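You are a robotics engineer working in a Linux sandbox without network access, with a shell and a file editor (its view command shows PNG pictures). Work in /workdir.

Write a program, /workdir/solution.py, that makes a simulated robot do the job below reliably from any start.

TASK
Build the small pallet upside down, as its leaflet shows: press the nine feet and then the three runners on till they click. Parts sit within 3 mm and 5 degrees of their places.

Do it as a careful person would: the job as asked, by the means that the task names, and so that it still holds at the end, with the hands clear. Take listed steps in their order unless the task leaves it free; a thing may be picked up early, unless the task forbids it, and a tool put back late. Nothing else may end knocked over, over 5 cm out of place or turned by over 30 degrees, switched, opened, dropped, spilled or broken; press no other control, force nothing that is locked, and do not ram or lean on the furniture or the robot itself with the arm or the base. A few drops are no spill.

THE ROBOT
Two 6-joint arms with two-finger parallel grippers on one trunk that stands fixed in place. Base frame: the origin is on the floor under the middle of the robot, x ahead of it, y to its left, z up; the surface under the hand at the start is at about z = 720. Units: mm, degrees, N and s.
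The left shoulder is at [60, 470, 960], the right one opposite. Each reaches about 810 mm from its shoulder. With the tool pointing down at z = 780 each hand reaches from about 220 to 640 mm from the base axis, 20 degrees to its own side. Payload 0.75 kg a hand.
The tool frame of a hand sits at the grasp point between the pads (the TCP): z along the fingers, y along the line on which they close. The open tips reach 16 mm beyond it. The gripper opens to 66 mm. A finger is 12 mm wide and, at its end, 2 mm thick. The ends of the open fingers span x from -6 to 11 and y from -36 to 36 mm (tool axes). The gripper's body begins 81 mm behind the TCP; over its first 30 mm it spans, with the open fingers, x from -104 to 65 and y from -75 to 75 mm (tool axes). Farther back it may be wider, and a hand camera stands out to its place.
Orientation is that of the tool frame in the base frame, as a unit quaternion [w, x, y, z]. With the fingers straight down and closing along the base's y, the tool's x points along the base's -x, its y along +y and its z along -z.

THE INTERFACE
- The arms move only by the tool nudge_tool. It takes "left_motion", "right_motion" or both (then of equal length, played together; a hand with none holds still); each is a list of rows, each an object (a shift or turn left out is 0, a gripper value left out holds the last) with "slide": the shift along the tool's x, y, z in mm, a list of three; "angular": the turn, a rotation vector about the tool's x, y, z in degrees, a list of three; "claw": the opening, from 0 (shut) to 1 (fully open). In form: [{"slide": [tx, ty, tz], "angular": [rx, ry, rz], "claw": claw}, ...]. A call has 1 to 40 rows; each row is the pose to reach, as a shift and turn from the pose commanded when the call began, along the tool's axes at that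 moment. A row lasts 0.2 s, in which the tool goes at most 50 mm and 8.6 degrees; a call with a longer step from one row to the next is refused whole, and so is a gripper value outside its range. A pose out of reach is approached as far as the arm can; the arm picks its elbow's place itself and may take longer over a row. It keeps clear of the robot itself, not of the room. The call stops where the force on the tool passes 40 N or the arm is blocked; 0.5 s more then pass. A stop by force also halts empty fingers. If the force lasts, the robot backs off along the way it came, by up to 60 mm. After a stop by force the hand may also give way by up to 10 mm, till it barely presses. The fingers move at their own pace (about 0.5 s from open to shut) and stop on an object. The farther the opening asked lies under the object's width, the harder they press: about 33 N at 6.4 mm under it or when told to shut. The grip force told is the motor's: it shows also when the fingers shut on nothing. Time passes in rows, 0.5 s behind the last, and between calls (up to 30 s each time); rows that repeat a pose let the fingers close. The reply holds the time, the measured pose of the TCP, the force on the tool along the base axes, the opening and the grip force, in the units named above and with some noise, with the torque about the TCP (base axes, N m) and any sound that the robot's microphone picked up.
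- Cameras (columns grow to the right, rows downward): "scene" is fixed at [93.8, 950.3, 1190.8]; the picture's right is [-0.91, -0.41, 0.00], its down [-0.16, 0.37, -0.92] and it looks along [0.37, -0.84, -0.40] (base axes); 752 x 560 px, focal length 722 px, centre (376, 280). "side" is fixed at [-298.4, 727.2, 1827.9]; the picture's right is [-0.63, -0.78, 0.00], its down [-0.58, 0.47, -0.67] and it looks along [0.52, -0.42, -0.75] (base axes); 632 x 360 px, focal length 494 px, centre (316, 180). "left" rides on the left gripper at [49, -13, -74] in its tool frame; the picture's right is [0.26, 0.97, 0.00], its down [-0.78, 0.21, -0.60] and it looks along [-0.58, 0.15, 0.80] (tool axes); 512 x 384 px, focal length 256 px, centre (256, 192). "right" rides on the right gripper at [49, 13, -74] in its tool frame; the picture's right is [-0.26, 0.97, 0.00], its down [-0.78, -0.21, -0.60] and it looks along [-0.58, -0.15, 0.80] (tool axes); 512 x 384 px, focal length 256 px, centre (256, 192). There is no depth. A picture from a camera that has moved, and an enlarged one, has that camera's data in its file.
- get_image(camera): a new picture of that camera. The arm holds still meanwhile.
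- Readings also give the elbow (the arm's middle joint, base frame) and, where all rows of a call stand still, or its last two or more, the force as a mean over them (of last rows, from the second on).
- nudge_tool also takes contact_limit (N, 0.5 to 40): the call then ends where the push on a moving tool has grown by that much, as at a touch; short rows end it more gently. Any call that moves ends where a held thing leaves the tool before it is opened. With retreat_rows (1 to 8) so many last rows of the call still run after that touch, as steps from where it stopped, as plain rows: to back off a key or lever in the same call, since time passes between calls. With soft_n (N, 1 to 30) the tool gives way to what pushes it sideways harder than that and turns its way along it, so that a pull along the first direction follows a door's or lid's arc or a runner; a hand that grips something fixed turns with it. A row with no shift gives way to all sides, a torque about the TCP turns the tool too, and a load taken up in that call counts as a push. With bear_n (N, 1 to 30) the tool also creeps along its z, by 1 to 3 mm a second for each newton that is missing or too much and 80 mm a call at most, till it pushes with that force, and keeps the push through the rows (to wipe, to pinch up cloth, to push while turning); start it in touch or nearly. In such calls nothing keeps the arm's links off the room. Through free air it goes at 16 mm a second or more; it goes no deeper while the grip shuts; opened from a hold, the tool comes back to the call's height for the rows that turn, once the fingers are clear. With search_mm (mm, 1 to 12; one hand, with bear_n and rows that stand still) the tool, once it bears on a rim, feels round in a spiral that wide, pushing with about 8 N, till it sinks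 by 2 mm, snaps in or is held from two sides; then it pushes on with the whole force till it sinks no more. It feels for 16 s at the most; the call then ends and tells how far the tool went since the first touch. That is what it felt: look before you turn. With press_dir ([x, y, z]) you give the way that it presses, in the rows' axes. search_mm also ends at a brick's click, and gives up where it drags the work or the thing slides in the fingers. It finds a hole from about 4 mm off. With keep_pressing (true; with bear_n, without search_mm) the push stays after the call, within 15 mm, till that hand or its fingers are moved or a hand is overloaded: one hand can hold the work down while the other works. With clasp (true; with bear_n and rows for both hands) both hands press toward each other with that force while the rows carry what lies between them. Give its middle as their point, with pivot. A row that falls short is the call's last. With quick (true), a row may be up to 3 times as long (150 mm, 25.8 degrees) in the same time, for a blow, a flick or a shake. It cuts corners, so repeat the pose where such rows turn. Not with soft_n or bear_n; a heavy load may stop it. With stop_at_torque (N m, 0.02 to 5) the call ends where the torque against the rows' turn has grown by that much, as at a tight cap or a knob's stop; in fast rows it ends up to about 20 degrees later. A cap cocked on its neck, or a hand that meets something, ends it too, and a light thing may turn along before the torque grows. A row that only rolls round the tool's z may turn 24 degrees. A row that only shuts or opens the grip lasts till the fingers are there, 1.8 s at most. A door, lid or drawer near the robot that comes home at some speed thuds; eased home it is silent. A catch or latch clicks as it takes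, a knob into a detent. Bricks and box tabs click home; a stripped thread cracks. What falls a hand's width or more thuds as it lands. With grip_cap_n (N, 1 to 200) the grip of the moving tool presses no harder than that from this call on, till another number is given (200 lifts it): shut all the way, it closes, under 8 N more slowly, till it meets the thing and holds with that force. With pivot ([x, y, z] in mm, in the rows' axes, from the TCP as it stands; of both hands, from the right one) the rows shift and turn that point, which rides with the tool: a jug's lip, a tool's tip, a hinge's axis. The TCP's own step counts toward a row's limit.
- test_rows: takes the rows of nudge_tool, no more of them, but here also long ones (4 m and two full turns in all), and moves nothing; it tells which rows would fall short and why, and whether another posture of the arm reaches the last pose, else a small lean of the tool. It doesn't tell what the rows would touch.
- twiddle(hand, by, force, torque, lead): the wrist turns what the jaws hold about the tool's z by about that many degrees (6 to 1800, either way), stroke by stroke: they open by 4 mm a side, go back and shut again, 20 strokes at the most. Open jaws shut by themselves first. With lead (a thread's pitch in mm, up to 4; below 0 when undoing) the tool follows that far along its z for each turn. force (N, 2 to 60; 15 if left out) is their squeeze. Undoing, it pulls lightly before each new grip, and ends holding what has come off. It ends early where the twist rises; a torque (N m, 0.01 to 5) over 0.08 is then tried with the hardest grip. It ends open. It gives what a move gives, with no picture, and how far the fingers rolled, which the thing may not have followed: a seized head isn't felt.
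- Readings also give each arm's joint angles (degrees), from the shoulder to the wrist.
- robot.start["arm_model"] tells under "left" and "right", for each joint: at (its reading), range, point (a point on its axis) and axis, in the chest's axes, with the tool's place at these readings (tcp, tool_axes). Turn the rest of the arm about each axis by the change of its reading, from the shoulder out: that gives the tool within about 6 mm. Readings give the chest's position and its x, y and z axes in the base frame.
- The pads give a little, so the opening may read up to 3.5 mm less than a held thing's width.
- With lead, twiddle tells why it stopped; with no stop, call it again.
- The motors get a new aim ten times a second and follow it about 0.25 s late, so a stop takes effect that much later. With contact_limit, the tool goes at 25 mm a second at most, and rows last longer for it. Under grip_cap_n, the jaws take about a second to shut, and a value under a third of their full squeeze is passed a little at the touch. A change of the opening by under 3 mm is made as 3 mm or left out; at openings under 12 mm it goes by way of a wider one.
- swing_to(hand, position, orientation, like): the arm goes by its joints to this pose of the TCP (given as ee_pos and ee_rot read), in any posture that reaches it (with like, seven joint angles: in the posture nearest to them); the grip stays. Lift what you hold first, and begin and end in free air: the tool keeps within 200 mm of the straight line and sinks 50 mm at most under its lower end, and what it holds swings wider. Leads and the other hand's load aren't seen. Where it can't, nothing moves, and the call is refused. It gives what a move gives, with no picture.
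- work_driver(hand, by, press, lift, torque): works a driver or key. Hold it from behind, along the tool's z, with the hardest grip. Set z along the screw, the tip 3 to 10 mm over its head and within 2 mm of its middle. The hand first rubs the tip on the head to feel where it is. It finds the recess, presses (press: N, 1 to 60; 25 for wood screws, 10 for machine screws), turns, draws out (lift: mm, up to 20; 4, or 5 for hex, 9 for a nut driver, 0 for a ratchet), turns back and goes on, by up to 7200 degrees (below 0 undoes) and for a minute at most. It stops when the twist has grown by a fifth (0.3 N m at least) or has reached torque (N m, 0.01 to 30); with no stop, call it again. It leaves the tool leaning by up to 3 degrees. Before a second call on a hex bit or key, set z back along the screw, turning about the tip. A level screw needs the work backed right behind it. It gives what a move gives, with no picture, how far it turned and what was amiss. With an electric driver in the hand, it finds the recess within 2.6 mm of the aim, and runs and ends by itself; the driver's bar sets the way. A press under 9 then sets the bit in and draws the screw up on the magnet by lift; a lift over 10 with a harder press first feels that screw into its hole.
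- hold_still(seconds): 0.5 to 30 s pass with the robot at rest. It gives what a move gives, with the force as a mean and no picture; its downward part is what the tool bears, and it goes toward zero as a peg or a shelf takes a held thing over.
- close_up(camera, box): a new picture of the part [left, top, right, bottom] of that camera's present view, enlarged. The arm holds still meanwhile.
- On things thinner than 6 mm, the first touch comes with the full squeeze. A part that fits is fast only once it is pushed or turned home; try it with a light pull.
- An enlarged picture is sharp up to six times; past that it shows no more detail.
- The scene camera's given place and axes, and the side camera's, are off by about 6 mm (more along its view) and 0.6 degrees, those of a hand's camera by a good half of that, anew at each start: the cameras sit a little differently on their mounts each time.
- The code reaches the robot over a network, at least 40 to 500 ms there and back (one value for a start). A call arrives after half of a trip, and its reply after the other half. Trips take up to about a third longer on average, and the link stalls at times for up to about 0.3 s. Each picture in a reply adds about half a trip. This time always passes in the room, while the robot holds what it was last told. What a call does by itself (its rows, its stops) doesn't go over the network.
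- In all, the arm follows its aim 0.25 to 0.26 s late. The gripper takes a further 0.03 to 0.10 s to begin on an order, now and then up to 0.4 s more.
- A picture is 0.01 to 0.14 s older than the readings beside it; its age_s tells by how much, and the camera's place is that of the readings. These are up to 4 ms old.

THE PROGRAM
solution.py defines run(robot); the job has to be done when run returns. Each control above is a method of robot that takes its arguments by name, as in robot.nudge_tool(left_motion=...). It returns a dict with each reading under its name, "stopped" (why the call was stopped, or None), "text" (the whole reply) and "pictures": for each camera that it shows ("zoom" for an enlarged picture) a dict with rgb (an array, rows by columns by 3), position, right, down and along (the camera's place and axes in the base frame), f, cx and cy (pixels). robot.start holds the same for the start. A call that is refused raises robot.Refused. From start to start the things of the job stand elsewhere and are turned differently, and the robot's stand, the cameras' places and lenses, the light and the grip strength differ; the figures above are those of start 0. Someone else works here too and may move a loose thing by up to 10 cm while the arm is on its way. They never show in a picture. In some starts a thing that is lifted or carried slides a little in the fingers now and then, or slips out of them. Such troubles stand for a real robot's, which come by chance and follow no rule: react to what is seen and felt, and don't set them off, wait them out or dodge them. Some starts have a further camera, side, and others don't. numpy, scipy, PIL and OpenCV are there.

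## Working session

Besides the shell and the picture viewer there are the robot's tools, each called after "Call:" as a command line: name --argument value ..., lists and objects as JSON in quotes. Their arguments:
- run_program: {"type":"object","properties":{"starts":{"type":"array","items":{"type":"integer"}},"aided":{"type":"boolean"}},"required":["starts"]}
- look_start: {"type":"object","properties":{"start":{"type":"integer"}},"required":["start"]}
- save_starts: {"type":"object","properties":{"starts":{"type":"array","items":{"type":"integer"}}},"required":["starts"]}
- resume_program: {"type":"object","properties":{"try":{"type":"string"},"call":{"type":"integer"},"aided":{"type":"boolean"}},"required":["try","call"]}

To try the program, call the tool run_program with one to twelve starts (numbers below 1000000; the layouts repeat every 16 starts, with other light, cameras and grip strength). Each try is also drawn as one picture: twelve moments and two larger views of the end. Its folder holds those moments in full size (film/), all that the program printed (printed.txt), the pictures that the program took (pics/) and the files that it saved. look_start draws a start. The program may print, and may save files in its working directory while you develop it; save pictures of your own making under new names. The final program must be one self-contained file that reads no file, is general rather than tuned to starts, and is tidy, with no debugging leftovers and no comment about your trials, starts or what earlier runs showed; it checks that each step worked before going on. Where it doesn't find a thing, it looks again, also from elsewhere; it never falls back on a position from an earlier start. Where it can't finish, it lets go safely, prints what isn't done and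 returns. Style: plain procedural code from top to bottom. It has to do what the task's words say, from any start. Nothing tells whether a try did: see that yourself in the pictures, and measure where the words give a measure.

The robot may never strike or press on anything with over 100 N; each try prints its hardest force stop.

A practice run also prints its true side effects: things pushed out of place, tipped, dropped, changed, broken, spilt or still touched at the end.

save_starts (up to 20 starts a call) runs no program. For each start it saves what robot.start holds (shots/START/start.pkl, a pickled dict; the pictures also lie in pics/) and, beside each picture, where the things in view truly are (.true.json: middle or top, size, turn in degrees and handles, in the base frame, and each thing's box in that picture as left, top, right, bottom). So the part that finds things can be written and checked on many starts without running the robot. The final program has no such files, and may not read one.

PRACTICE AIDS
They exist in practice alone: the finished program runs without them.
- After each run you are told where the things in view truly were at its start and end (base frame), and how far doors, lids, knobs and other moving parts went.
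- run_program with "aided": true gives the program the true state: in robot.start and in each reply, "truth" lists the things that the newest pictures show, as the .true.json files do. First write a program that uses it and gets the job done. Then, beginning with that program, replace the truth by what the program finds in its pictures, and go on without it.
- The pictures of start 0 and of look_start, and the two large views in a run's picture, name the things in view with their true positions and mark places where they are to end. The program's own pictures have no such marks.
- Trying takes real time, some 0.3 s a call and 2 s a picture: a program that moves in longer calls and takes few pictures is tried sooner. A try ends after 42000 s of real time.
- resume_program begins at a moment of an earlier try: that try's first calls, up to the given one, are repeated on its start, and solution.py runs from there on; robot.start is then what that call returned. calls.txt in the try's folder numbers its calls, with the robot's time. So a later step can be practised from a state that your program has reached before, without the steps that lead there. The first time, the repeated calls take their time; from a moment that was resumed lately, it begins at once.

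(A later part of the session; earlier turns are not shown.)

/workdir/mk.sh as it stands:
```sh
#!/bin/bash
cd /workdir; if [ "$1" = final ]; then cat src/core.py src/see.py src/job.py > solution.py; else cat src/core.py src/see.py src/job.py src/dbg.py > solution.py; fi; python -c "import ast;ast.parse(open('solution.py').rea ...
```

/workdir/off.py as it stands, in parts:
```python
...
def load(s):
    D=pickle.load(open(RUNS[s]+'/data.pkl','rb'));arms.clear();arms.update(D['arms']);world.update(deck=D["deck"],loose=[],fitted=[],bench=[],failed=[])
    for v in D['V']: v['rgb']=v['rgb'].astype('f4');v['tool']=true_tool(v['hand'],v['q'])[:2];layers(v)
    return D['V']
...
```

Call:
run_program --starts '[208,209,210,211,212,213,214,215,216,217,218,219]' --aided false

```text
start 208: the program ran to its end; ended at 731 s after 465 calls; force stops 0; side effects: none; picture: runs/032_start208/film.png
truly, at the start (base frame, mm): pallet deck middle [406.0, 79.0, 733.0], turned -90.0 degrees; pallet foot middle [342.0, 496.0, 756.0], turned -90.0 degrees; pallet foot middle [342.0, 420.0, 756.0], turned -90.0 degrees; pallet foot middle [342.0, 344.0, 756.0], turned -90.0 degrees; pallet foot middle [430.0, 496.0, 756.0], turned -90.0 degrees; pallet foot middle [430.0, 420.0, 756.0], turned -90.0 degrees; pallet foot middle [430.0, 344.0, 756.0], turned -90.0 degrees; pallet foot middle [518.0, 496.0, 756.0], turned -90.0 degrees; pallet foot middle [518.0, 420.0, 756.0], turned -90.0 degrees; pallet foot middle [623.0, 448.0, 743.0], turned 154.0 degrees; pallet runner middle [451.0, -205.0, 737.0], turned -90.0 degrees; pallet runner middle [451.0, -283.0, 737.0], turned -90.0 degrees; pallet runner middle [451.0, -361.0, 737.0], turned -90.0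 degrees; foot tray middle [430.0, 420.0, 725.0], turned -90.0 degrees; runner tray middle [451.0, -283.0, 724.0], turned -90.0 degrees; barcode reader clear key middle [316.0, 738.0, 763.0], slid to -0.0 (shut 0.0, open 2.0)
truly, at the end (base frame, mm): pallet deck middle [407.0, 80.0, 733.0], turned -90.0 degrees; pallet foot middle [526.0, 247.0, 766.0], turned -50.0 degrees; pallet foot middle [525.0, 79.0, 766.0], turned -40.0 degrees; pallet foot middle [525.0, -89.0, 766.0], turned -80.0 degrees; pallet foot middle [408.0, 248.0, 766.0], turned -121.0 degrees; pallet foot middle [407.0, 80.0, 766.0], turned -90.0 degrees; pallet foot middle [407.0, -88.0, 766.0], turned -70.0 degrees; pallet foot middle [289.0, 80.0, 766.0], turned -150.0 degrees; pallet foot middle [289.0, -88.0, 766.0], turned -113.0 degrees; pallet foot middle [290.0, 248.0, 766.0], turned -115.0 degrees; pallet runner middle [408.0, 248.0, 799.0], turned -90.0 degrees; pallet runner middle [407.0, 80.0, 799.0], turned -90.0 degrees; pallet runner middle [407.0, -88.0, 799.0], turned -90.0 degrees; foot tray middle [430.0, 420.0, 725.0], turned -90.0 degrees; runner tray middle [451.0, -283.0, 724.0], turned -90.0 degrees; left full carton flap middle [534.0, -605.0, 1122.0], turned to 243.0 degrees (shut 0.0, open 190.0)
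truly, parts that move: barcode reader clear key slides from 0 (shut) to 2 (open) mm: -0 at the start, -0 to -0 on the way, -0 at the end; left full carton flap turns from 0 (shut) to 190 (open) degrees: 243 at the start, 243 to 243 on the way, 243 at the end
trying again: a part slipped from the left hand
The pallet is built.

start 209: the program ran to its end; ended at 662 s after 440 calls; force stops 0; side effects: none; picture: runs/032_start209/film.png
truly, at the start (base frame, mm): pallet deck middle [456.0, 75.0, 733.0], turned -92.0 degrees; pallet foot middle [274.0, 515.0, 743.0], turned -132.0 degrees; pallet foot middle [342.0, 420.0, 756.0], turned -90.0 degrees; pallet foot middle [342.0, 344.0, 756.0], turned -90.0 degrees; pallet foot middle [430.0, 496.0, 756.0], turned -90.0 degrees; pallet foot middle [430.0, 420.0, 756.0], turned -90.0 degrees; pallet foot middle [430.0, 344.0, 756.0], turned -90.0 degrees; pallet foot middle [518.0, 496.0, 756.0], turned -90.0 degrees; pallet foot middle [518.0, 420.0, 756.0], turned -90.0 degrees; pallet foot middle [606.0, 424.0, 743.0], turned 142.0 degrees; pallet runner middle [440.0, -197.0, 737.0], turned -91.0 degrees; pallet runner middle [438.0, -275.0, 737.0], turned -91.0 degrees; pallet runner middle [436.0, -353.0, 737.0], turned -91.0 degrees; foot tray middle [430.0, 420.0, 725.0], turned -90.0 degrees; barcode reader middle [340.0, 740.0, 742.0], turned -30.0 degrees; runner tray middle [438.0, -275.0, 724.0], turned -91.0 degrees
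truly, at the end (base frame, mm): pallet deck middle [457.0, 75.0, 733.0], turned -93.0 degrees; pallet foot middle [339.0, 80.0, 766.0], turned -31.0 degrees; pallet foot middle [575.0, 70.0, 766.0], turned 7.0 degrees; pallet foot middle [567.0, -98.0, 766.0], turned -65.0 degrees; pallet foot middle [457.0, 75.0, 766.0], turned -143.0 degrees; pallet foot middle [449.0, -93.0, 766.0], turned 117.0 degrees; pallet foot middle [582.0, 238.0, 766.0], turned -64.0 degrees; pallet foot middle [332.0, -87.0, 766.0], turned -153.0 degrees; pallet foot middle [464.0, 243.0, 766.0], turned -73.0 degrees; pallet foot middle [347.0, 248.0, 766.0], turned -27.0 degrees; pallet runner middle [464.0, 243.0, 799.0], turned -92.0 degrees; pallet runner middle [457.0, 75.0, 799.0], turned -93.0 degrees; pallet runner middle [449.0, -93.0, 799.0], turned -93.0 degrees; foot tray middle [430.0, 420.0, 725.0], turned -90.0 degrees; runner tray middle [438.0, -275.0, 724.0], turned -91.0 degrees; left full carton flap middle [534.0, -605.0, 1122.0], turned to 243.0 degrees (shut 0.0, open 190.0)
truly, parts that move: left full carton flap turns from 0 (shut) to 190 (open) degrees: 243 at the start, 243 to 243 on the way, 243 at the end; barcode reader clear key slides from 0 (shut) to 2 (open) mm: -0 at the start, -0 to -0 on the way, -0 at the end
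The pallet is built.

start 210: the program ran to its end; ended at 628 s after 388 calls; force stops 0; side effects: none; picture: runs/032_start210/film.png
truly, at the start (base frame, mm): pallet deck middle [420.0, 74.0, 733.0], turned -91.0 degrees; pallet foot middle [343.0, 495.0, 756.0], turned -92.0 degrees; pallet foot middle [340.0, 419.0, 756.0], turned -92.0 degrees; pallet foot middle [337.0, 343.0, 756.0], turned -92.0 degrees; pallet foot middle [431.0, 491.0, 756.0], turned -92.0 degrees; pallet foot middle [428.0, 415.0, 756.0], turned -92.0 degrees; pallet foot middle [425.0, 339.0, 756.0], turned -92.0 degrees; pallet foot middle [519.0, 487.0, 756.0], turned -92.0 degrees; pallet foot middle [516.0, 411.0, 756.0], turned -92.0 degrees; pallet foot middle [513.0, 336.0, 756.0], turned -92.0 degrees; pallet runner middle [430.0, -206.0, 737.0], turned -81.0 degrees; pallet runner middle [442.0, -283.0, 737.0], turned -81.0 degrees; pallet runner middle [454.0, -360.0, 737.0], turned -81.0 degrees; foot tray middle [428.0, 415.0, 725.0], turned -92.0 degrees; runner tray middle [442.0, -283.0, 724.0], turned -81.0 degrees; pallet leaflet middle [753.0, 100.0, 853.0], turned -90.0 degrees
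truly, at the end (base frame, mm): pallet deck middle [423.0, 74.0, 733.0], turned -91.0 degrees; pallet foot middle [544.0, 240.0, 766.0], turned -55.0 degrees; pallet foot middle [541.0, 72.0, 766.0], turned -34.0 degrees; pallet foot middle [538.0, -96.0, 766.0], turned -77.0 degrees; pallet foot middle [426.0, 242.0, 766.0], turned -125.0 degrees; pallet foot middle [423.0, 74.0, 766.0], turned -94.0 degrees; pallet foot middle [420.0, -94.0, 766.0], turned -54.0 degrees; pallet foot middle [308.0, 244.0, 766.0], turned -145.0 degrees; pallet foot middle [305.0, 76.0, 766.0], turned -105.0 degrees; pallet foot middle [302.0, -92.0, 766.0], turned -114.0 degrees; pallet runner middle [426.0, 242.0, 799.0], turned -91.0 degrees; pallet runner middle [423.0, 74.0, 799.0], turned -91.0 degrees; pallet runner middle [420.0, -94.0, 799.0], turned -91.0 degrees; foot tray middle [428.0, 415.0, 725.0], turned -92.0 degrees; runner tray middle [442.0, -283.0, 724.0], turned -81.0 degrees; left full carton flap middle [534.0, -605.0, 1122.0], turned to 243.0 degrees (shut 0.0, open 190.0)
truly, parts that move: left full carton flap turns from 0 (shut) to 190 (open) degrees: 243 at the start, 243 to 243 on the way, 243 at the end; barcode reader clear key slides from 0 (shut) to 2 (open) mm: -0 at the start, -0 to -0 on the way, -0 at the end
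The pallet is built.

start 211: the program ran to its end; ended at 730 s after 379 calls; force stops 0; side effects: none; picture: runs/032_start211/film.png
truly, at the start (base frame, mm): pallet deck middle [445.0, 130.0, 733.0], turned -90.0 degrees; pallet foot middle [336.0, 549.0, 756.0], turned -91.0 degrees; pallet foot middle [335.0, 473.0, 756.0], turned -91.0 degrees; pallet foot middle [333.0, 397.0, 756.0], turned -91.0 degrees; pallet foot middle [424.0, 547.0, 756.0], turned -91.0 degrees; pallet foot middle [422.0, 471.0, 756.0], turned -91.0 degrees; pallet foot middle [421.0, 395.0, 756.0], turned -91.0 degrees; pallet foot middle [512.0, 545.0, 756.0], turned -91.0 degrees; pallet foot middle [510.0, 469.0, 756.0], turned -91.0 degrees; pallet foot middle [509.0, 393.0, 756.0], turned -91.0 degrees; pallet runner middle [452.0, -170.0, 737.0], turned -103.0 degrees; pallet runner middle [435.0, -246.0, 737.0], turned -103.0 degrees; pallet runner middle [417.0, -322.0, 737.0], turned -103.0 degrees; foot tray middle [422.0, 471.0, 725.0], turned -91.0 degrees; runner tray middle [435.0, -246.0, 724.0], turned -103.0 degrees
truly, at the end (base frame, mm): pallet deck middle [447.0, 131.0, 733.0], turned -90.0 degrees; pallet foot middle [564.0, 299.0, 766.0], turned -131.0 degrees; pallet foot middle [565.0, 131.0, 766.0], turned 179.0 degrees; pallet foot middle [566.0, -37.0, 766.0], turned 159.0 degrees; pallet foot middle [446.0, 299.0, 766.0], turned -121.0 degrees; pallet foot middle [447.0, 131.0, 766.0], turned -141.0 degrees; pallet foot middle [448.0, -37.0, 766.0], turned 159.0 degrees; pallet foot middle [514.0, 545.0, 756.0], turned -92.0 degrees; pallet foot middle [329.0, 130.0, 766.0], turned -171.0 degrees; pallet foot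 middle [330.0, -38.0, 766.0], turned 179.0 degrees; pallet runner middle [452.0, -170.0, 737.0], turned -103.0 degrees; pallet runner middle [435.0, -246.0, 737.0], turned -103.0 degrees; pallet runner middle [417.0, -322.0, 737.0], turned -103.0 degrees; foot tray middle [423.0, 471.0, 725.0], turned -92.0 degrees; pallet leaflet middle [743.0, 233.0, 853.0], turned -90.0 degrees; left full carton flap middle [534.0, -555.0, 1122.0], turned to 243.0 degrees (shut 0.0, open 190.0)
truly, parts that move: left full carton flap turns from 0 (shut) to 190 (open) degrees: 243 at the start, 243 to 243 on the way, 243 at the end; barcode reader clear key slides from 0 (shut) to 2 (open) mm: -0 at the start, -0 to -0 on the way, -0 at the end
trying again: a part has turned in the fingers
trying again: a part has been set down by feel
trying again: a part has turned in the fingers
trying again: a part doesn't go down into its place
trying again: a part doesn't go down into its place
trying again: a part has been set down by feel
trying again: the left arm was stopped on its way
trying again: the left arm was stopped on its way
trying again: the left arm was stopped on its way
trying again: the left arm was stopped on its way
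trying again: the left arm was stopped on its way
trying again: the left arm was stopped on its way
Not finished (no part could be pressed into the next seat): 1 feet and 3 runners are not pressed on.
The hands could not be parked: the left arm was stopped on its way

start 212: the program ran to its end; ended at 754 s after 447 calls; force stops 0; side effects: none; picture: runs/032_start212/film.png
truly, at the start (base frame, mm): pallet deck middle [446.0, 75.0, 733.0], turned -88.0 degrees; pallet foot middle [342.0, 496.0, 756.0], turned -90.0 degrees; pallet foot middle [342.0, 420.0, 756.0], turned -90.0 degrees; pallet foot middle [342.0, 344.0, 756.0], turned -90.0 degrees; pallet foot middle [430.0, 496.0, 756.0], turned -90.0 degrees; pallet foot middle [430.0, 420.0, 756.0], turned -90.0 degrees; pallet foot middle [430.0, 344.0, 756.0], turned -90.0 degrees; pallet foot middle [518.0, 496.0, 756.0], turned -90.0 degrees; pallet foot middle [518.0, 420.0, 756.0], turned -90.0 degrees; pallet foot middle [628.0, 337.0, 743.0], turned -54.0 degrees; pallet runner middle [448.0, -208.0, 737.0], turned -80.0 degrees; pallet runner middle [463.0, -284.0, 737.0], turned -80.0 degrees; pallet runner middle [477.0, -361.0, 737.0], turned -80.0 degrees; foot tray middle [430.0, 420.0, 725.0], turned -90.0 degrees; runner tray middle [463.0, -284.0, 724.0], turned -80.0 degrees
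truly, at the end (base frame, mm): pallet deck middle [444.0, 76.0, 733.0], turned -88.0 degrees; pallet foot middle [562.0, 80.0, 766.0], turned 143.0 degrees; pallet foot middle [568.0, -88.0, 766.0], turned -84.0 degrees; pallet foot middle [556.0, 248.0, 766.0], turned -96.0 degrees; pallet foot middle [438.0, 243.0, 766.0], turned -128.0 degrees; pallet foot middle [444.0, 76.0, 766.0], turned -157.0 degrees; pallet foot middle [450.0, -92.0, 766.0], turned 112.0 degrees; pallet foot middle [326.0, 71.0, 766.0], turned -157.0 degrees; pallet foot middle [332.0, -96.0, 766.0], turned -178.0 degrees; pallet foot middle [320.0, 239.0, 766.0], turned 117.0 degrees; pallet runner middle [438.0, 243.0, 799.0], turned -88.0 degrees; pallet runner middle [444.0, 76.0, 799.0], turned -88.0 degrees; pallet runner middle [450.0, -92.0, 799.0], turned -88.0 degrees; foot tray middle [430.0, 420.0, 725.0], turned -90.0 degrees; runner tray middle [463.0, -284.0, 724.0], turned -80.0 degrees; barcode reader middle [340.0, 740.0, 742.0], turned -30.0 degrees
truly, parts that move: barcode reader clear key slides from 0 (shut) to 2 (open) mm: -0 at the start, -0 to -0 on the way, -0 at the end; left full carton flap turns from 0 (shut) to 190 (open) degrees: 243 at the start, 243 to 243 on the way, 243 at the end
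trying again: a part has moved
The pallet is built.

start 213: the program ran to its end; ended at 725 s after 448 calls; force stops 0; side effects: none; picture: runs/032_start213/film.png
truly, at the start (base frame, mm): pallet deck middle [445.0, 80.0, 733.0], turned -90.0 degrees; pallet foot middle [331.0, 511.0, 756.0], turned -91.0 degrees; pallet foot middle [330.0, 435.0, 756.0], turned -91.0 degrees; pallet foot middle [328.0, 359.0, 756.0], turned -91.0 degrees; pallet foot middle [419.0, 509.0, 756.0], turned -91.0 degrees; pallet foot middle [418.0, 433.0, 756.0], turned -91.0 degrees; pallet foot middle [416.0, 357.0, 756.0], turned -91.0 degrees; pallet foot middle [516.0, 476.0, 747.0], turned -101.0 degrees; pallet foot middle [506.0, 431.0, 756.0], turned -91.0 degrees; pallet foot middle [600.0, 364.0, 743.0], turned -63.0 degrees; pallet runner middle [425.0, -202.0, 737.0], turned -91.0 degrees; pallet runner middle [423.0, -280.0, 737.0], turned -91.0 degrees; pallet runner middle [421.0, -358.0, 737.0], turned -91.0 degrees; foot tray middle [418.0, 433.0, 725.0], turned -91.0 degrees; pallet leaflet middle [740.0, 114.0, 853.0], turned -89.0 degrees; runner tray middle [423.0, -280.0, 724.0], turned -91.0 degrees
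truly, at the end (base frame, mm): pallet deck middle [445.0, 79.0, 733.0], turned -90.0 degrees; pallet foot middle [563.0, 247.0, 766.0], turned 171.0 degrees; pallet foot middle [563.0, 79.0, 766.0], turned 150.0 degrees; pallet foot middle [563.0, -89.0, 766.0], turned 160.0 degrees; pallet foot middle [445.0, 247.0, 766.0], turned -130.0 degrees; pallet foot middle [445.0, 79.0, 766.0], turned -160.0 degrees; pallet foot middle [445.0, -89.0, 766.0], turned 110.0 degrees; pallet foot middle [327.0, 79.0, 766.0], turned 135.0 degrees; pallet foot middle [327.0, -89.0, 766.0], turned 140.0 degrees; pallet foot middle [327.0, 247.0, 766.0], turned -88.0 degrees; pallet runner middle [445.0, 247.0, 799.0], turned -90.0 degrees; pallet runner middle [445.0, 79.0, 799.0], turned -90.0 degrees; pallet runner middle [445.0, -89.0, 799.0], turned -90.0 degrees; foot tray middle [418.0, 433.0, 725.0], turned -91.0 degrees; runner tray middle [423.0, -280.0, 724.0], turned -91.0 degrees; left full carton flap middle [534.0, -605.0, 1122.0], turned to 243.0 degrees (shut 0.0, open 190.0)
truly, parts that move: left full carton flap turns from 0 (shut) to 190 (open) degrees: 243 at the start, 243 to 243 on the way, 243 at the end; barcode reader clear key slides from 0 (shut) to 2 (open) mm: -0 at the start, -0 to -0 on the way, -0 at the end
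The pallet is built.

start 214: the program ran to its end; ended at 810 s after 477 calls; force stops 0; side effects: none; picture: runs/032_start214/film.png
truly, at the start (base frame, mm): pallet deck middle [476.0, 26.0, 733.0], turned -93.0 degrees; pallet foot middle [358.0, 459.0, 756.0], turned -94.0 degrees; pallet foot middle [354.0, 383.0, 756.0], turned -94.0 degrees; pallet foot middle [349.0, 307.0, 756.0], turned -94.0 degrees; pallet foot middle [446.0, 454.0, 756.0], turned -94.0 degrees; pallet foot middle [441.0, 378.0, 756.0], turned -94.0 degrees; pallet foot middle [437.0, 302.0, 756.0], turned -94.0 degrees; pallet foot middle [534.0, 448.0, 756.0], turned -94.0 degrees; pallet foot middle [529.0, 372.0, 756.0], turned -94.0 degrees; pallet foot middle [650.0, 332.0, 743.0], turned -21.0 degrees; pallet runner middle [426.0, -256.0, 737.0], turned -89.0 degrees; pallet runner middle [428.0, -334.0, 737.0], turned -89.0 degrees; pallet runner middle [430.0, -411.0, 737.0], turned -89.0 degrees; foot tray middle [441.0, 378.0, 725.0], turned -94.0 degrees; runner tray middle [428.0, -334.0, 724.0], turned -89.0 degrees
truly, at the end (base frame, mm): pallet deck middle [477.0, 27.0, 733.0], turned -94.0 degrees; pallet foot middle [605.0, 187.0, 766.0], turned -177.0 degrees; pallet foot middle [595.0, 19.0, 766.0], turned 133.0 degrees; pallet foot middle [584.0, -148.0, 766.0], turned 171.0 degrees; pallet foot middle [488.0, 195.0, 766.0], turned -127.0 degrees; pallet foot middle [477.0, 27.0, 766.0], turned -167.0 degrees; pallet foot middle [467.0, -141.0, 766.0], turned -120.0 degrees; pallet foot middle [359.0, 34.0, 766.0], turned -147.0 degrees; pallet foot middle [349.0, -133.0, 766.0], turned -175.0 degrees; pallet foot middle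 [370.0, 202.0, 766.0], turned 123.0 degrees; pallet runner middle [488.0, 195.0, 799.0], turned -94.0 degrees; pallet runner middle [477.0, 27.0, 799.0], turned 86.0 degrees; pallet runner middle [467.0, -141.0, 799.0], turned -94.0 degrees; runner tray middle [428.0, -333.0, 724.0], turned -89.0 degrees; foot tray middle [441.0, 378.0, 725.0], turned -94.0 degrees; left full carton flap middle [534.0, -655.0, 1122.0], turned to 243.0 degrees (shut 0.0, open 190.0)
truly, parts that move: left full carton flap turns from 0 (shut) to 190 (open) degrees: 243 at the start, 243 to 243 on the way, 243 at the end; barcode reader clear key slides from 0 (shut) to 2 (open) mm: -0 at the start, -0 to -0 on the way, -0 at the end
trying again: a part slipped from the right hand
trying again: a part slipped from the left hand
The pallet is built.

start 215: the program ran to its end; ended at 980 s after 570 calls; force stops 0; side effects: none; picture: runs/032_start215/film.png
truly, at the start (base frame, mm): pallet deck middle [489.0, 76.0, 733.0], turned -92.0 degrees; pallet foot middle [392.0, 496.0, 756.0], turned -90.0 degrees; pallet foot middle [392.0, 420.0, 756.0], turned -90.0 degrees; pallet foot middle [392.0, 344.0, 756.0], turned -90.0 degrees; pallet foot middle [309.0, 534.0, 743.0], turned 152.0 degrees; pallet foot middle [480.0, 420.0, 756.0], turned -90.0 degrees; pallet foot middle [480.0, 344.0, 756.0], turned -90.0 degrees; pallet foot middle [568.0, 496.0, 756.0], turned -90.0 degrees; pallet foot middle [568.0, 420.0, 756.0], turned -90.0 degrees; pallet foot middle [650.0, 377.0, 743.0], turned -91.0 degrees; pallet runner middle [487.0, -200.0, 737.0], turned -88.0 degrees; pallet runner middle [490.0, -278.0, 737.0], turned -88.0 degrees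; pallet runner middle [492.0, -356.0, 737.0], turned -88.0 degrees; foot tray middle [480.0, 420.0, 725.0], turned -90.0 degrees; runner tray middle [490.0, -278.0, 724.0], turned -88.0 degrees; barcode reader middle [390.0, 740.0, 742.0], turned -30.0 degrees
truly, at the end (base frame, mm): pallet deck middle [490.0, 77.0, 733.0], turned -92.0 degrees; pallet foot middle [613.0, 241.0, 766.0], turned -123.0 degrees; pallet foot middle [608.0, 73.0, 766.0], turned 129.0 degrees; pallet foot middle [602.0, -95.0, 766.0], turned -128.0 degrees; pallet foot middle [372.0, 81.0, 766.0], turned 18.0 degrees; pallet foot middle [490.0, 77.0, 766.0], turned -132.0 degrees; pallet foot middle [484.0, -91.0, 766.0], turned -104.0 degrees; pallet foot middle [366.0, -87.0, 766.0], turned -153.0 degrees; pallet foot middle [495.0, 245.0, 766.0], turned -73.0 degrees; pallet foot middle [377.0, 249.0, 766.0], turned -28.0 degrees; pallet runner middle [495.0, 245.0, 799.0], turned -92.0 degrees; pallet runner middle [490.0, 77.0, 799.0], turned -92.0 degrees; pallet runner middle [484.0, -91.0, 799.0], turned -92.0 degrees; foot tray middle [480.0, 420.0, 725.0], turned -90.0 degrees; runner tray middle [490.0, -278.0, 724.0], turned -88.0 degrees; left full carton flap middle [584.0, -605.0, 1122.0], turned to 243.0 degrees (shut 0.0, open 190.0)
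truly, parts that move: left full carton flap turns from 0 (shut) to 190 (open) degrees: 243 at the start, 243 to 243 on the way, 243 at the end; barcode reader clear key slides from 0 (shut) to 2 (open) mm: -0 at the start, -0 to -0 on the way, -0 at the end
trying again: a part slipped from the left hand
trying again: a part slipped from the left hand
trying again: a part has turned in the fingers
trying again: a part has turned in the fingers
trying again: a part has been put back
The pallet is built.

start 216: the program ran to its end; ended at 782 s after 414 calls; force stops 0; side effects: none; picture: runs/032_start216/film.png
truly, at the start (base frame, mm): pallet deck middle [445.0, 80.0, 733.0], turned -90.0 degrees; pallet foot middle [377.0, 512.0, 756.0], turned -96.0 degrees; pallet foot middle [369.0, 437.0, 756.0], turned -96.0 degrees; pallet foot middle [361.0, 361.0, 756.0], turned -96.0 degrees; pallet foot middle [465.0, 502.0, 756.0], turned -96.0 degrees; pallet foot middle [456.0, 427.0, 756.0], turned -96.0 degrees; pallet foot middle [448.0, 351.0, 756.0], turned -96.0 degrees; pallet foot middle [552.0, 492.0, 756.0], turned -96.0 degrees; pallet foot middle [544.0, 417.0, 756.0], turned -96.0 degrees; pallet foot middle [535.0, 341.0, 756.0], turned -96.0 degrees; pallet runner middle [443.0, -187.0, 737.0], turned -88.0 degrees; pallet runner middle [446.0, -265.0, 737.0], turned -88.0 degrees; pallet runner middle [449.0, -343.0, 737.0], turned -88.0 degrees; foot tray middle [456.0, 427.0, 725.0], turned -96.0 degrees; pallet leaflet middle [743.0, 95.0, 853.0], turned -82.0 degrees; runner tray middle [446.0, -265.0, 724.0], turned -88.0 degrees
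truly, at the end (base frame, mm): pallet deck middle [448.0, 79.0, 733.0], turned -90.0 degrees; pallet foot middle [566.0, 247.0, 766.0], turned -125.0 degrees; pallet foot middle [566.0, 79.0, 766.0], turned 166.0 degrees; pallet foot middle [566.0, -89.0, 766.0], turned 164.0 degrees; pallet foot middle [448.0, 247.0, 766.0], turned -135.0 degrees; pallet foot middle [448.0, 79.0, 766.0], turned -166.0 degrees; pallet foot middle [448.0, -89.0, 766.0], turned 124.0 degrees; pallet foot middle [330.0, 247.0, 766.0], turned -136.0 degrees; pallet foot middle [330.0, 79.0, 766.0], turned -176.0 degrees; pallet foot middle [330.0, -89.0, 766.0], turned -176.0 degrees; pallet runner middle [448.0, 247.0, 799.0], turned -90.0 degrees; pallet runner middle [448.0, 79.0, 799.0], turned -90.0 degrees; pallet runner middle [448.0, -89.0, 799.0], turned -90.0 degrees; foot tray middle [456.0, 427.0, 725.0], turned -96.0 degrees; runner tray middle [446.0, -265.0, 724.0], turned -88.0 degrees; left full carton flap middle [534.0, -605.0, 1122.0], turned to 243.0 degrees (shut 0.0, open 190.0)
truly, parts that move: left full carton flap turns from 0 (shut) to 190 (open) degrees: 243 at the start, 243 to 243 on the way, 243 at the end; barcode reader clear key slides from 0 (shut) to 2 (open) mm: -0 at the start, -0 to -0 on the way, -0 at the end
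trying again: a part slipped from the left hand
The pallet is built.

start 217: the program ran to its end; ended at 842 s after 482 calls; force stops 0; side effects: none; picture: runs/032_start217/film.png
truly, at the start (base frame, mm): pallet deck middle [482.0, 125.0, 733.0], turned -89.0 degrees; pallet foot middle [392.0, 546.0, 756.0], turned -90.0 degrees; pallet foot middle [392.0, 470.0, 756.0], turned -90.0 degrees; pallet foot middle [392.0, 394.0, 756.0], turned -90.0 degrees; pallet foot middle [480.0, 546.0, 756.0], turned -90.0 degrees; pallet foot middle [480.0, 470.0, 756.0], turned -90.0 degrees; pallet foot middle [480.0, 394.0, 756.0], turned -90.0 degrees; pallet foot middle [568.0, 546.0, 756.0], turned -90.0 degrees; pallet foot middle [568.0, 470.0, 756.0], turned -90.0 degrees; pallet foot middle [658.0, 453.0, 743.0], turned 137.0 degrees; pallet runner middle [459.0, -148.0, 737.0], turned -86.0 degrees; pallet runner middle [465.0, -226.0, 737.0], turned -86.0 degrees; pallet runner middle [471.0, -304.0, 737.0], turned -86.0 degrees; runner tray middle [465.0, -226.0, 724.0], turned -86.0 degrees; foot tray middle [480.0, 470.0, 725.0], turned -90.0 degrees
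truly, at the end (base frame, mm): pallet deck middle [485.0, 128.0, 733.0], turned -89.0 degrees; pallet foot middle [599.0, 299.0, 766.0], turned -119.0 degrees; pallet foot middle [603.0, 131.0, 766.0], turned -179.0 degrees; pallet foot middle [607.0, -37.0, 766.0], turned -78.0 degrees; pallet foot middle [481.0, 296.0, 766.0], turned -118.0 degrees; pallet foot middle [485.0, 128.0, 766.0], turned -168.0 degrees; pallet foot middle [489.0, -40.0, 766.0], turned 153.0 degrees; pallet foot middle [367.0, 125.0, 766.0], turned -148.0 degrees; pallet foot middle [371.0, -42.0, 766.0], turned 172.0 degrees; pallet foot middle [363.0, 293.0, 766.0], turned 175.0 degrees; pallet runner middle [481.0, 296.0, 799.0], turned -89.0 degrees; pallet runner middle [485.0, 128.0, 799.0], turned -89.0 degrees; pallet runner middle [489.0, -40.0, 799.0], turned -89.0 degrees; foot tray middle [480.0, 470.0, 725.0], turned -90.0 degrees; left full carton flap middle [584.0, -555.0, 1122.0], turned to 243.0 degrees (shut 0.0, open 190.0); runner tray middle [465.0, -226.0, 724.0], turned -86.0 degrees
truly, parts that move: left full carton flap turns from 0 (shut) to 190 (open) degrees: 243 at the start, 243 to 243 on the way, 243 at the end; barcode reader clear key slides from 0 (shut) to 2 (open) mm: -0 at the start, -0 to -0 on the way, -0 at the end; near full carton flap turns from 0 (shut) to 190 (open) degrees: 267 at the start, 267 to 267 on the way, 267 at the end
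trying again: a part slipped from the left hand
The pallet is built.

start 218: the program ran to its end; ended at 946 s after 476 calls; force stops 0; side effects: none; picture: runs/032_start218/film.png
truly, at the start (base frame, mm): pallet deck middle [514.0, -26.0, 733.0], turned -91.0 degrees; pallet foot middle [442.0, 396.0, 756.0], turned -90.0 degrees; pallet foot middle [442.0, 320.0, 756.0], turned -90.0 degrees; pallet foot middle [442.0, 244.0, 756.0], turned -90.0 degrees; pallet foot middle [530.0, 396.0, 756.0], turned -90.0 degrees; pallet foot middle [530.0, 320.0, 756.0], turned -90.0 degrees; pallet foot middle [530.0, 244.0, 756.0], turned -90.0 degrees; pallet foot middle [618.0, 396.0, 756.0], turned -90.0 degrees; pallet foot middle [618.0, 320.0, 756.0], turned -90.0 degrees; pallet foot middle [727.0, 358.0, 743.0], turned 142.0 degrees; pallet runner middle [556.0, -318.0, 737.0], turned -101.0 degrees; pallet runner middle [541.0, -395.0, 737.0], turned -101.0 degrees; pallet runner middle [526.0, -471.0, 737.0], turned -101.0 degrees; foot tray middle [530.0, 320.0, 725.0], turned -90.0 degrees
truly, at the end (base frame, mm): pallet deck middle [517.0, -23.0, 733.0], turned -91.0 degrees; pallet foot middle [637.0, 143.0, 766.0], turned 150.0 degrees; pallet foot middle [635.0, -25.0, 766.0], turned -120.0 degrees; pallet foot middle [633.0, -193.0, 766.0], turned -110.0 degrees; pallet foot middle [519.0, 145.0, 766.0], turned -110.0 degrees; pallet foot middle [517.0, -23.0, 766.0], turned -170.0 degrees; pallet foot middle [515.0, -191.0, 766.0], turned -110.0 degrees; pallet foot middle [399.0, -22.0, 766.0], turned -140.0 degrees; pallet foot middle [397.0, -190.0, 766.0], turned -59.0 degrees; pallet foot middle [401.0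, 146.0, 766.0], turned 24.0 degrees; pallet runner middle [519.0, 145.0, 799.0], turned -91.0 degrees; pallet runner middle [517.0, -23.0, 799.0], turned -91.0 degrees; pallet runner middle [515.0, -191.0, 799.0], turned -91.0 degrees; runner tray middle [541.0, -395.0, 724.0], turned -101.0 degrees; foot tray middle [530.0, 320.0, 725.0], turned -90.0 degrees; barcode reader middle [440.0, 640.0, 742.0], turned -30.0 degrees
truly, parts that move: barcode reader clear key slides from 0 (shut) to 2 (open) mm: -0 at the start, -0 to -0 on the way, -0 at the end
The pallet is built.

start 219: the program ran to its end; ended at 806 s after 526 calls; force stops 0; side effects: none; picture: runs/032_start219/film.png
truly, at the start (base frame, mm): pallet deck middle [466.0, -23.0, 733.0], turned -89.0 degrees; pallet foot middle [382.0, 402.0, 756.0], turned -90.0 degrees; pallet foot middle [383.0, 326.0, 756.0], turned -90.0 degrees; pallet foot middle [383.0, 250.0, 756.0], turned -90.0 degrees; pallet foot middle [470.0, 402.0, 756.0], turned -90.0 degrees; pallet foot middle [471.0, 326.0, 756.0], turned -90.0 degrees; pallet foot middle [471.0, 250.0, 756.0], turned -90.0 degrees; pallet foot middle [577.0, 410.0, 747.0], turned -171.0 degrees; pallet foot middle [559.0, 327.0, 756.0], turned -90.0 degrees; pallet foot middle [643.0, 307.0, 743.0], turned 134.0 degrees; pallet runner middle [507.0, -295.0, 737.0], turned -82.0 degrees; pallet runner middle [518.0, -373.0, 737.0], turned -82.0 degrees; pallet runner middle [528.0, -450.0, 737.0], turned -82.0 degrees; foot tray middle [471.0, 326.0, 725.0], turned -90.0 degrees; runner tray middle [518.0, -373.0, 724.0], turned -82.0 degrees
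truly, at the end (base frame, mm): pallet deck middle [468.0, -22.0, 733.0], turned -89.0 degrees; pallet foot middle [353.0, -192.0, 766.0], turned -88.0 degrees; pallet foot middle [586.0, -20.0, 766.0], turned -99.0 degrees; pallet foot middle [588.0, -188.0, 766.0], turned -120.0 degrees; pallet foot middle [468.0, -22.0, 766.0], turned -90.0 degrees; pallet foot middle [470.0, -190.0, 766.0], turned -109.0 degrees; pallet foot middle [583.0, 148.0, 766.0], turned -69.0 degrees; pallet foot middle [350.0, -24.0, 766.0], turned 11.0 degrees; pallet foot middle [465.0, 146.0, 766.0], turned -110.0 degrees; pallet foot middle [347.0, 144.0, 766.0], turned 11.0 degrees; pallet runner middle [465.0, 146.0, 799.0], turned -89.0 degrees; pallet runner middle [468.0, -22.0, 799.0], turned -89.0 degrees; pallet runner middle [470.0, -190.0, 799.0], turned -89.0 degrees; barcode reader clear key middle [366.0, 638.0, 763.0], slid to -0.0 (shut 0.0, open 2.0); foot tray middle [471.0, 326.0, 725.0], turned -90.0 degrees; runner tray middle [518.0, -373.0, 724.0], turned -82.0 degrees
truly, parts that move: left full carton flap turns from 0 (shut) to 190 (open) degrees: 243 at the start, 243 to 243 on the way, 243 at the end; barcode reader clear key slides from 0 (shut) to 2 (open) mm: -0 at the start, -0 to -0 on the way, -0 at the end; barcode reader power key slides from 0 (shut) to 2 (open) mm: -0 at the start, -0 to -0 on the way, -0 at the end
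trying again: a part has moved
The pallet is built.
```

View /workdir/runs/032_start211/film.png

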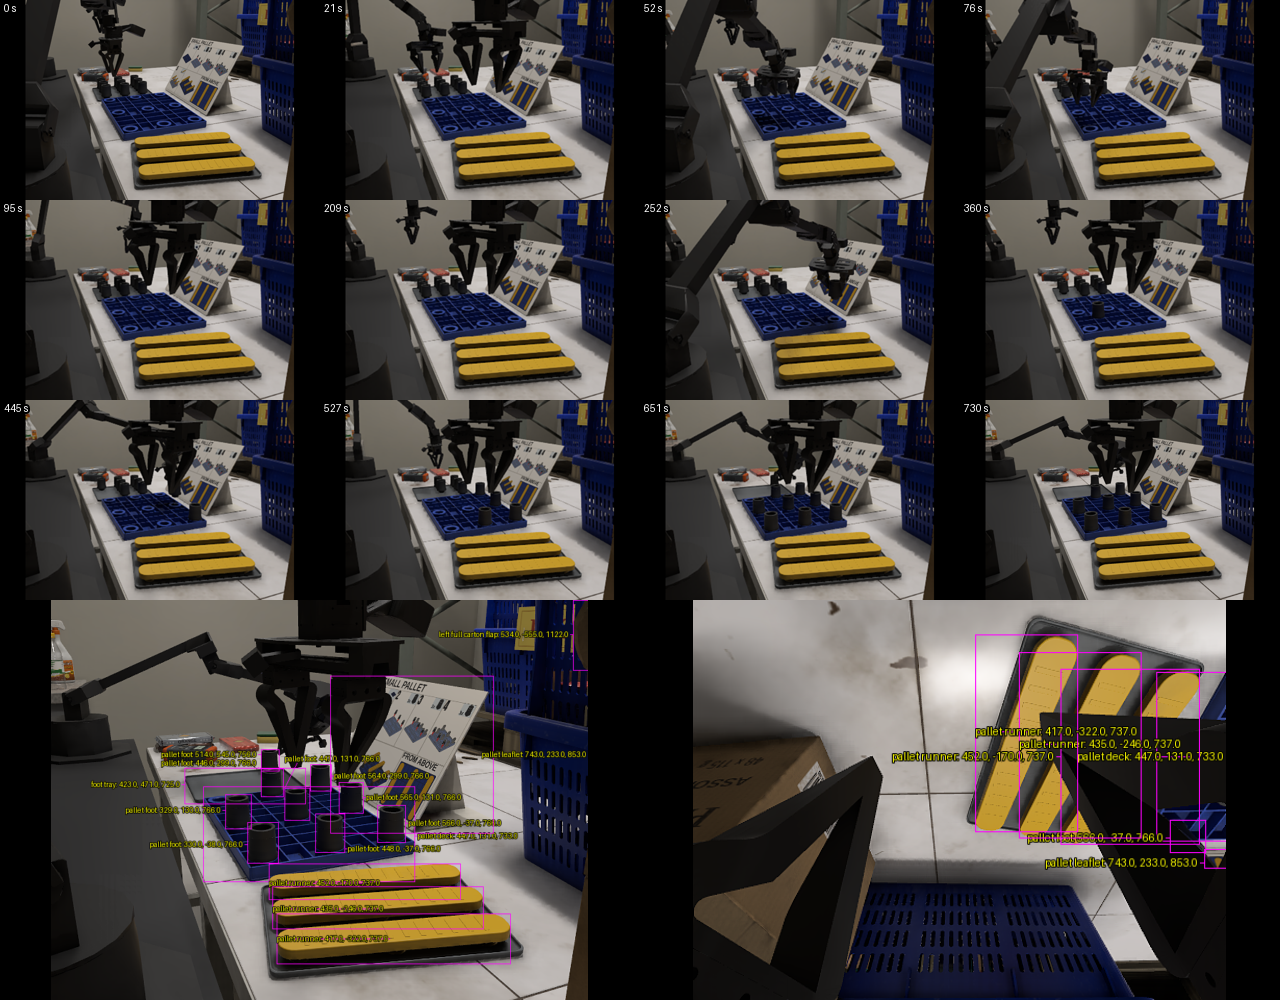

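```bash
cd /workdir && cp solution.py final_v22.py && ls runs/032_start211 && tail -n 130 runs/032_start211/calls.txt | cut -c1-200; ls runs/032_start211/pics | tail -30
```

```text
calls.txt
film
film.png
pics
printed.txt
solution.py
250 540.7 s get_image
251 541.9 s nudge_tool
252 542.9 s nudge_tool
253 544.0 s nudge_tool
254 546.0 s nudge_tool
255 548.0 s nudge_tool
256 549.0 s nudge_tool
257 550.4 s nudge_tool
258 551.7 s nudge_tool
259 551.8 s get_image
260 556.0 s nudge_tool
261 556.1 s get_image
262 557.7 s nudge_tool
263 558.7 s nudge_tool
264 558.8 s get_image
265 560.0 s nudge_tool
266 561.2 s nudge_tool
267 562.5 s nudge_tool
268 565.9 s nudge_tool
269 566.0 s get_image
270 567.5 s nudge_tool
271 568.4 s nudge_tool
272 568.5 s get_image
273 569.7 s nudge_tool
274 570.7 s nudge_tool
275 571.9 s nudge_tool
276 573.8 s nudge_tool
277 574.8 s nudge_tool
278 576.2 s nudge_tool
279 577.6 s nudge_tool
280 577.6 s get_image
281 579.8 s nudge_tool
282 579.9 s get_image
283 582.9 s nudge_tool
284 583.9 s nudge_tool
285 584.0 s get_image
286 585.2 s nudge_tool
287 586.4 s nudge_tool
288 587.8 s nudge_tool
289 593.2 s nudge_tool
290 593.2 s get_image
291 594.7 s nudge_tool
292 595.6 s nudge_tool
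293 595.7 s get_image
294 597.7 s nudge_tool
295 598.8 s nudge_tool
296 599.9 s nudge_tool
297 601.9 s nudge_tool
298 603.9 s nudge_tool
299 604.9 s nudge_tool
300 606.2 s nudge_tool
301 607.6 s nudge_tool
302 607.7 s get_image
303 612.7 s nudge_tool
304 612.7 s get_image
305 615.3 s nudge_tool
306 616.3 s nudge_tool
307 616.4 s get_image
308 617.6 s nudge_tool
309 618.8 s nudge_tool
310 620.2 s nudge_tool
311 625.2 s nudge_tool
312 625.2 s get_image
313 626.7 s nudge_tool
314 627.7 s nudge_tool
315 627.7 s get_image
316 629.0 s nudge_tool
317 630.1 s nudge_tool
318 631.3 s nudge_tool
319 633.3 s nudge_tool
320 634.2 s nudge_tool
321 635.6 s nudge_tool
322 637.0 s nudge_tool
323 637.1 s get_image
324 642.1 s nudge_tool
325 642.1 s get_image
326 649.0 s nudge_tool
327 650.0 s nudge_tool
328 650.0 s get_image
329 651.3 s nudge_tool
330 652.5 s nudge_tool
331 653.8 s nudge_tool
332 662.5 s nudge_tool
333 663.8 s nudge_tool
334 663.9 s get_image
335 666.3 s nudge_tool
336 667.3 s nudge_tool
337 667.4 s get_image
338 672.2 s nudge_tool
339 672.3 s get_image
340 674.7 s nudge_tool
341 675.6 s nudge_tool
342 675.7 s get_image
343 677.5 s nudge_tool
344 678.5 s nudge_tool
345 679.8 s nudge_tool
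346 682.3 s nudge_tool
347 682.4 s get_image
348 684.9 s nudge_tool
349 685.8 s nudge_tool
350 685.9 s get_image
351 687.7 s nudge_tool
352 688.7 s nudge_tool
353 690.1 s nudge_tool
354 698.9 s nudge_tool
355 702.3 s nudge_tool
356 703.3 s nudge_tool
357 704.3 s nudge_tool
358 705.2 s nudge_tool
359 706.2 s nudge_tool
360 707.2 s nudge_tool
361 708.1 s nudge_tool
362 709.1 s nudge_tool
363 710.1 s nudge_tool
364 711.5 s nudge_tool
365 713.1 s nudge_tool
366 714.4 s nudge_tool
367 715.6 s nudge_tool
368 716.8 s nudge_tool
369 718.0 s nudge_tool
370 719.1 s nudge_tool
371 720.3 s nudge_tool
372 721.5 s nudge_tool
373 722.7 s nudge_tool
374 723.9 s nudge_tool
375 725.1 s nudge_tool
376 726.3 s nudge_tool
377 727.3 s nudge_tool
378 728.5 s nudge_tool
379 729.5 s nudge_tool
325_left.json
325_left.png
334_left.json
334_left.png
336_left.json
336_left.png
339_left.json
339_left.png
345_left.json
345_left.png
348_left.json
348_left.png
356_left.json
356_left.png
358_left.json
358_left.png
361_left.json
361_left.png
368_left.json
368_left.png
371_left.json
371_left.png
373_left.json
373_left.png
376_left.json
376_left.png
381_left.json
381_left.png
385_left.json
385_left.png
```

```bash
cd /workdir && ./mk.sh && echo ok
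```

```text
ok
```

Call:
run_program --starts '[211]' --aided false

```text
start 211: the program ran to its end; ended at 575 s after 390 calls; force stops 0; side effects: none; picture: runs/033_start211/film.png
truly, at the start (base frame, mm): pallet deck middle [445.0, 130.0, 733.0], turned -90.0 degrees; pallet foot middle [336.0, 549.0, 756.0], turned -91.0 degrees; pallet foot middle [335.0, 473.0, 756.0], turned -91.0 degrees; pallet foot middle [333.0, 397.0, 756.0], turned -91.0 degrees; pallet foot middle [424.0, 547.0, 756.0], turned -91.0 degrees; pallet foot middle [422.0, 471.0, 756.0], turned -91.0 degrees; pallet foot middle [421.0, 395.0, 756.0], turned -91.0 degrees; pallet foot middle [512.0, 545.0, 756.0], turned -91.0 degrees; pallet foot middle [510.0, 469.0, 756.0], turned -91.0 degrees; pallet foot middle [509.0, 393.0, 756.0], turned -91.0 degrees; pallet runner middle [452.0, -170.0, 737.0], turned -103.0 degrees; pallet runner middle [435.0, -246.0, 737.0], turned -103.0 degrees; pallet runner middle [417.0, -322.0, 737.0], turned -103.0 degrees; foot tray middle [422.0, 471.0, 725.0], turned -91.0 degrees; runner tray middle [435.0, -246.0, 724.0], turned -103.0 degrees
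truly, at the end (base frame, mm): pallet deck middle [446.0, 130.0, 733.0], turned -90.0 degrees; pallet foot middle [564.0, 298.0, 766.0], turned -131.0 degrees; pallet foot middle [564.0, 130.0, 766.0], turned 179.0 degrees; pallet foot middle [565.0, -38.0, 766.0], turned 158.0 degrees; pallet foot middle [446.0, 298.0, 766.0], turned -121.0 degrees; pallet foot middle [446.0, 130.0, 766.0], turned -171.0 degrees; pallet foot middle [447.0, -38.0, 766.0], turned 158.0 degrees; pallet foot middle [328.0, 298.0, 766.0], turned -132.0 degrees; pallet foot middle [328.0, 130.0, 766.0], turned -171.0 degrees; pallet foot middle [329.0, -38.0, 766.0], turned -101.0 degrees; pallet runner middle [446.0, 298.0, 799.0], turned -90.0 degrees; pallet runner middle [446.0, 130.0, 799.0], turned -90.0 degrees; pallet runner middle [447.0, -38.0, 799.0], turned -90.0 degrees; foot tray middle [423.0, 471.0, 725.0], turned -91.0 degrees; left full carton flap middle [534.0, -555.0, 1122.0], turned to 243.0 degrees (shut 0.0, open 190.0); runner tray middle [435.0, -246.0, 724.0], turned -103.0 degrees
truly, parts that move: left full carton flap turns from 0 (shut) to 190 (open) degrees: 243 at the start, 243 to 243 on the way, 243 at the end; barcode reader clear key slides from 0 (shut) to 2 (open) mm: -0 at the start, -0 to -0 on the way, -0 at the end
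The pallet is built.
```

```bash
cd /workdir && ls runs/032_start211/pics | grep png | tr '\n' ' '; cat runs/032_start211/pics/385_left.json; cat runs/032_start211/printed.txt; python - <<'E'
import cv2,glob,numpy as np,json
fs=sorted(glob.glob('runs/032_start211/pics/*_left.png'))[-9:]
ims=[]
for f in fs:
    im=cv2.imread(f);im=(255*(im/255.)**0.7).astype('u1');cv2.putText(im,f[-12:],(5,20),0,0.7,(0,255,255),2);ims.append(im)
    j=json.load(open(f[:-3]+'json'));print(f[-12:],{k:j[k] for k in j if k in('position','along')})
cv2.imwrite('v/a.png',np.vstack([np.hstack(ims[i:i+3]) for i in (0,3,6)]))
E
```

```text
000_left.png 000_right.png 000_scene.png 000_side.png 004_left.png 006_left.png 009_left.png 011_left.png 014_left.png 016_left.png 019_left.png 021_left.png 024_left.png 028_right.png 030_right.png 033_right.png 035_right.png 038_right.png 040_right.png 043_right.png 045_right.png 048_right.png 054_left.png 056_left.png 059_left.png 061_left.png 063_left.png 066_left.png 069_left.png 071_left.png 073_left.png 075_left.png 079_right.png 081_right.png 083_right.png 086_right.png 090_left.png 093_left.png 099_left.png 102_left.png 111_right.png 114_right.png 120_right.png 123_right.png 140_left.png 143_left.png 145_left.png 147_left.png 149_left.png 151_left.png 154_left.png 156_left.png 158_left.png 160_left.png 164_right.png 166_right.png 168_right.png 170_right.png 173_right.png 176_right.png 181_right.png 184_right.png 193_right.png 196_left.png 199_left.png 204_left.png 208_left.png 219_left.png 221_left.png 224_left.png 230_left.png 233_left.png 242_left.png 244_left.png 248_left.png 254_left.png 257_left.png 266_left.png 269_left.png 272_left.png 277_left.png 280_left.png 289_left.png 292_left.png 295_left.png 300_left.png 303_left.png 311_left.png 313_left.png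 316_left.png 322_left.png 325_left.png 334_left.png 336_left.png 339_left.png 345_left.png 348_left.png 356_left.png 358_left.png 361_left.png 368_left.png 371_left.png 373_left.png 376_left.png 381_left.png 385_left.png {"position": [495.6, 608.1, 841.4], "right": [0.9297, 0.3555, -0.096], "down": [0.3035, -0.5916, 0.7469], "along": [0.2088, -0.7236, -0.6579], "f": 256.3, "cx": 256.0, "cy": 192.0, "age_s": 0.111}trying again: a part has turned in the fingers
trying again: a part has been set down by feel
trying again: a part has turned in the fingers
trying again: a part doesn't go down into its place
trying again: a part doesn't go down into its place
trying again: a part has been set down by feel
trying again: the left arm was stopped on its way
trying again: the left arm was stopped on its way
trying again: the left arm was stopped on its way
trying again: the left arm was stopped on its way
trying again: the left arm was stopped on its way
trying again: the left arm was stopped on its way
Not finished (no part could be pressed into the next seat): 1 feet and 3 runners are not pressed on.
The hands could not be parked: the left arm was stopped on its way
356_left.png {'position': [281.0, 182.0, 901.0], 'along': [0.5362, -0.4411, -0.7198]}
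358_left.png {'position': [440.0, 520.3, 936.0], 'along': [0.6011, 0.2004, -0.7736]}
361_left.png {'position': [590.9, 444.1, 800.9], 'along': [-0.6551, 0.7485, -0.1028]}
368_left.png {'position': [415.8, 467.6, 964.7], 'along': [0.0704, 0.0844, -0.9939]}
371_left.png {'position': [418.9, 469.1, 882.6], 'along': [0.0152, 0.1767, -0.9841]}
373_left.png {'position': [482.5, 603.2, 926.9], 'along': [0.3318, -0.675, -0.659]}
376_left.png {'position': [483.0, 602.9, 839.4], 'along': [0.3289, -0.6777, -0.6577]}
381_left.png {'position': [495.1, 607.8, 931.2], 'along': [0.2065, -0.7174, -0.6653]}
385_left.png {'position': [495.6, 608.1, 841.4], 'along': [0.2088, -0.7236, -0.6579]}
```

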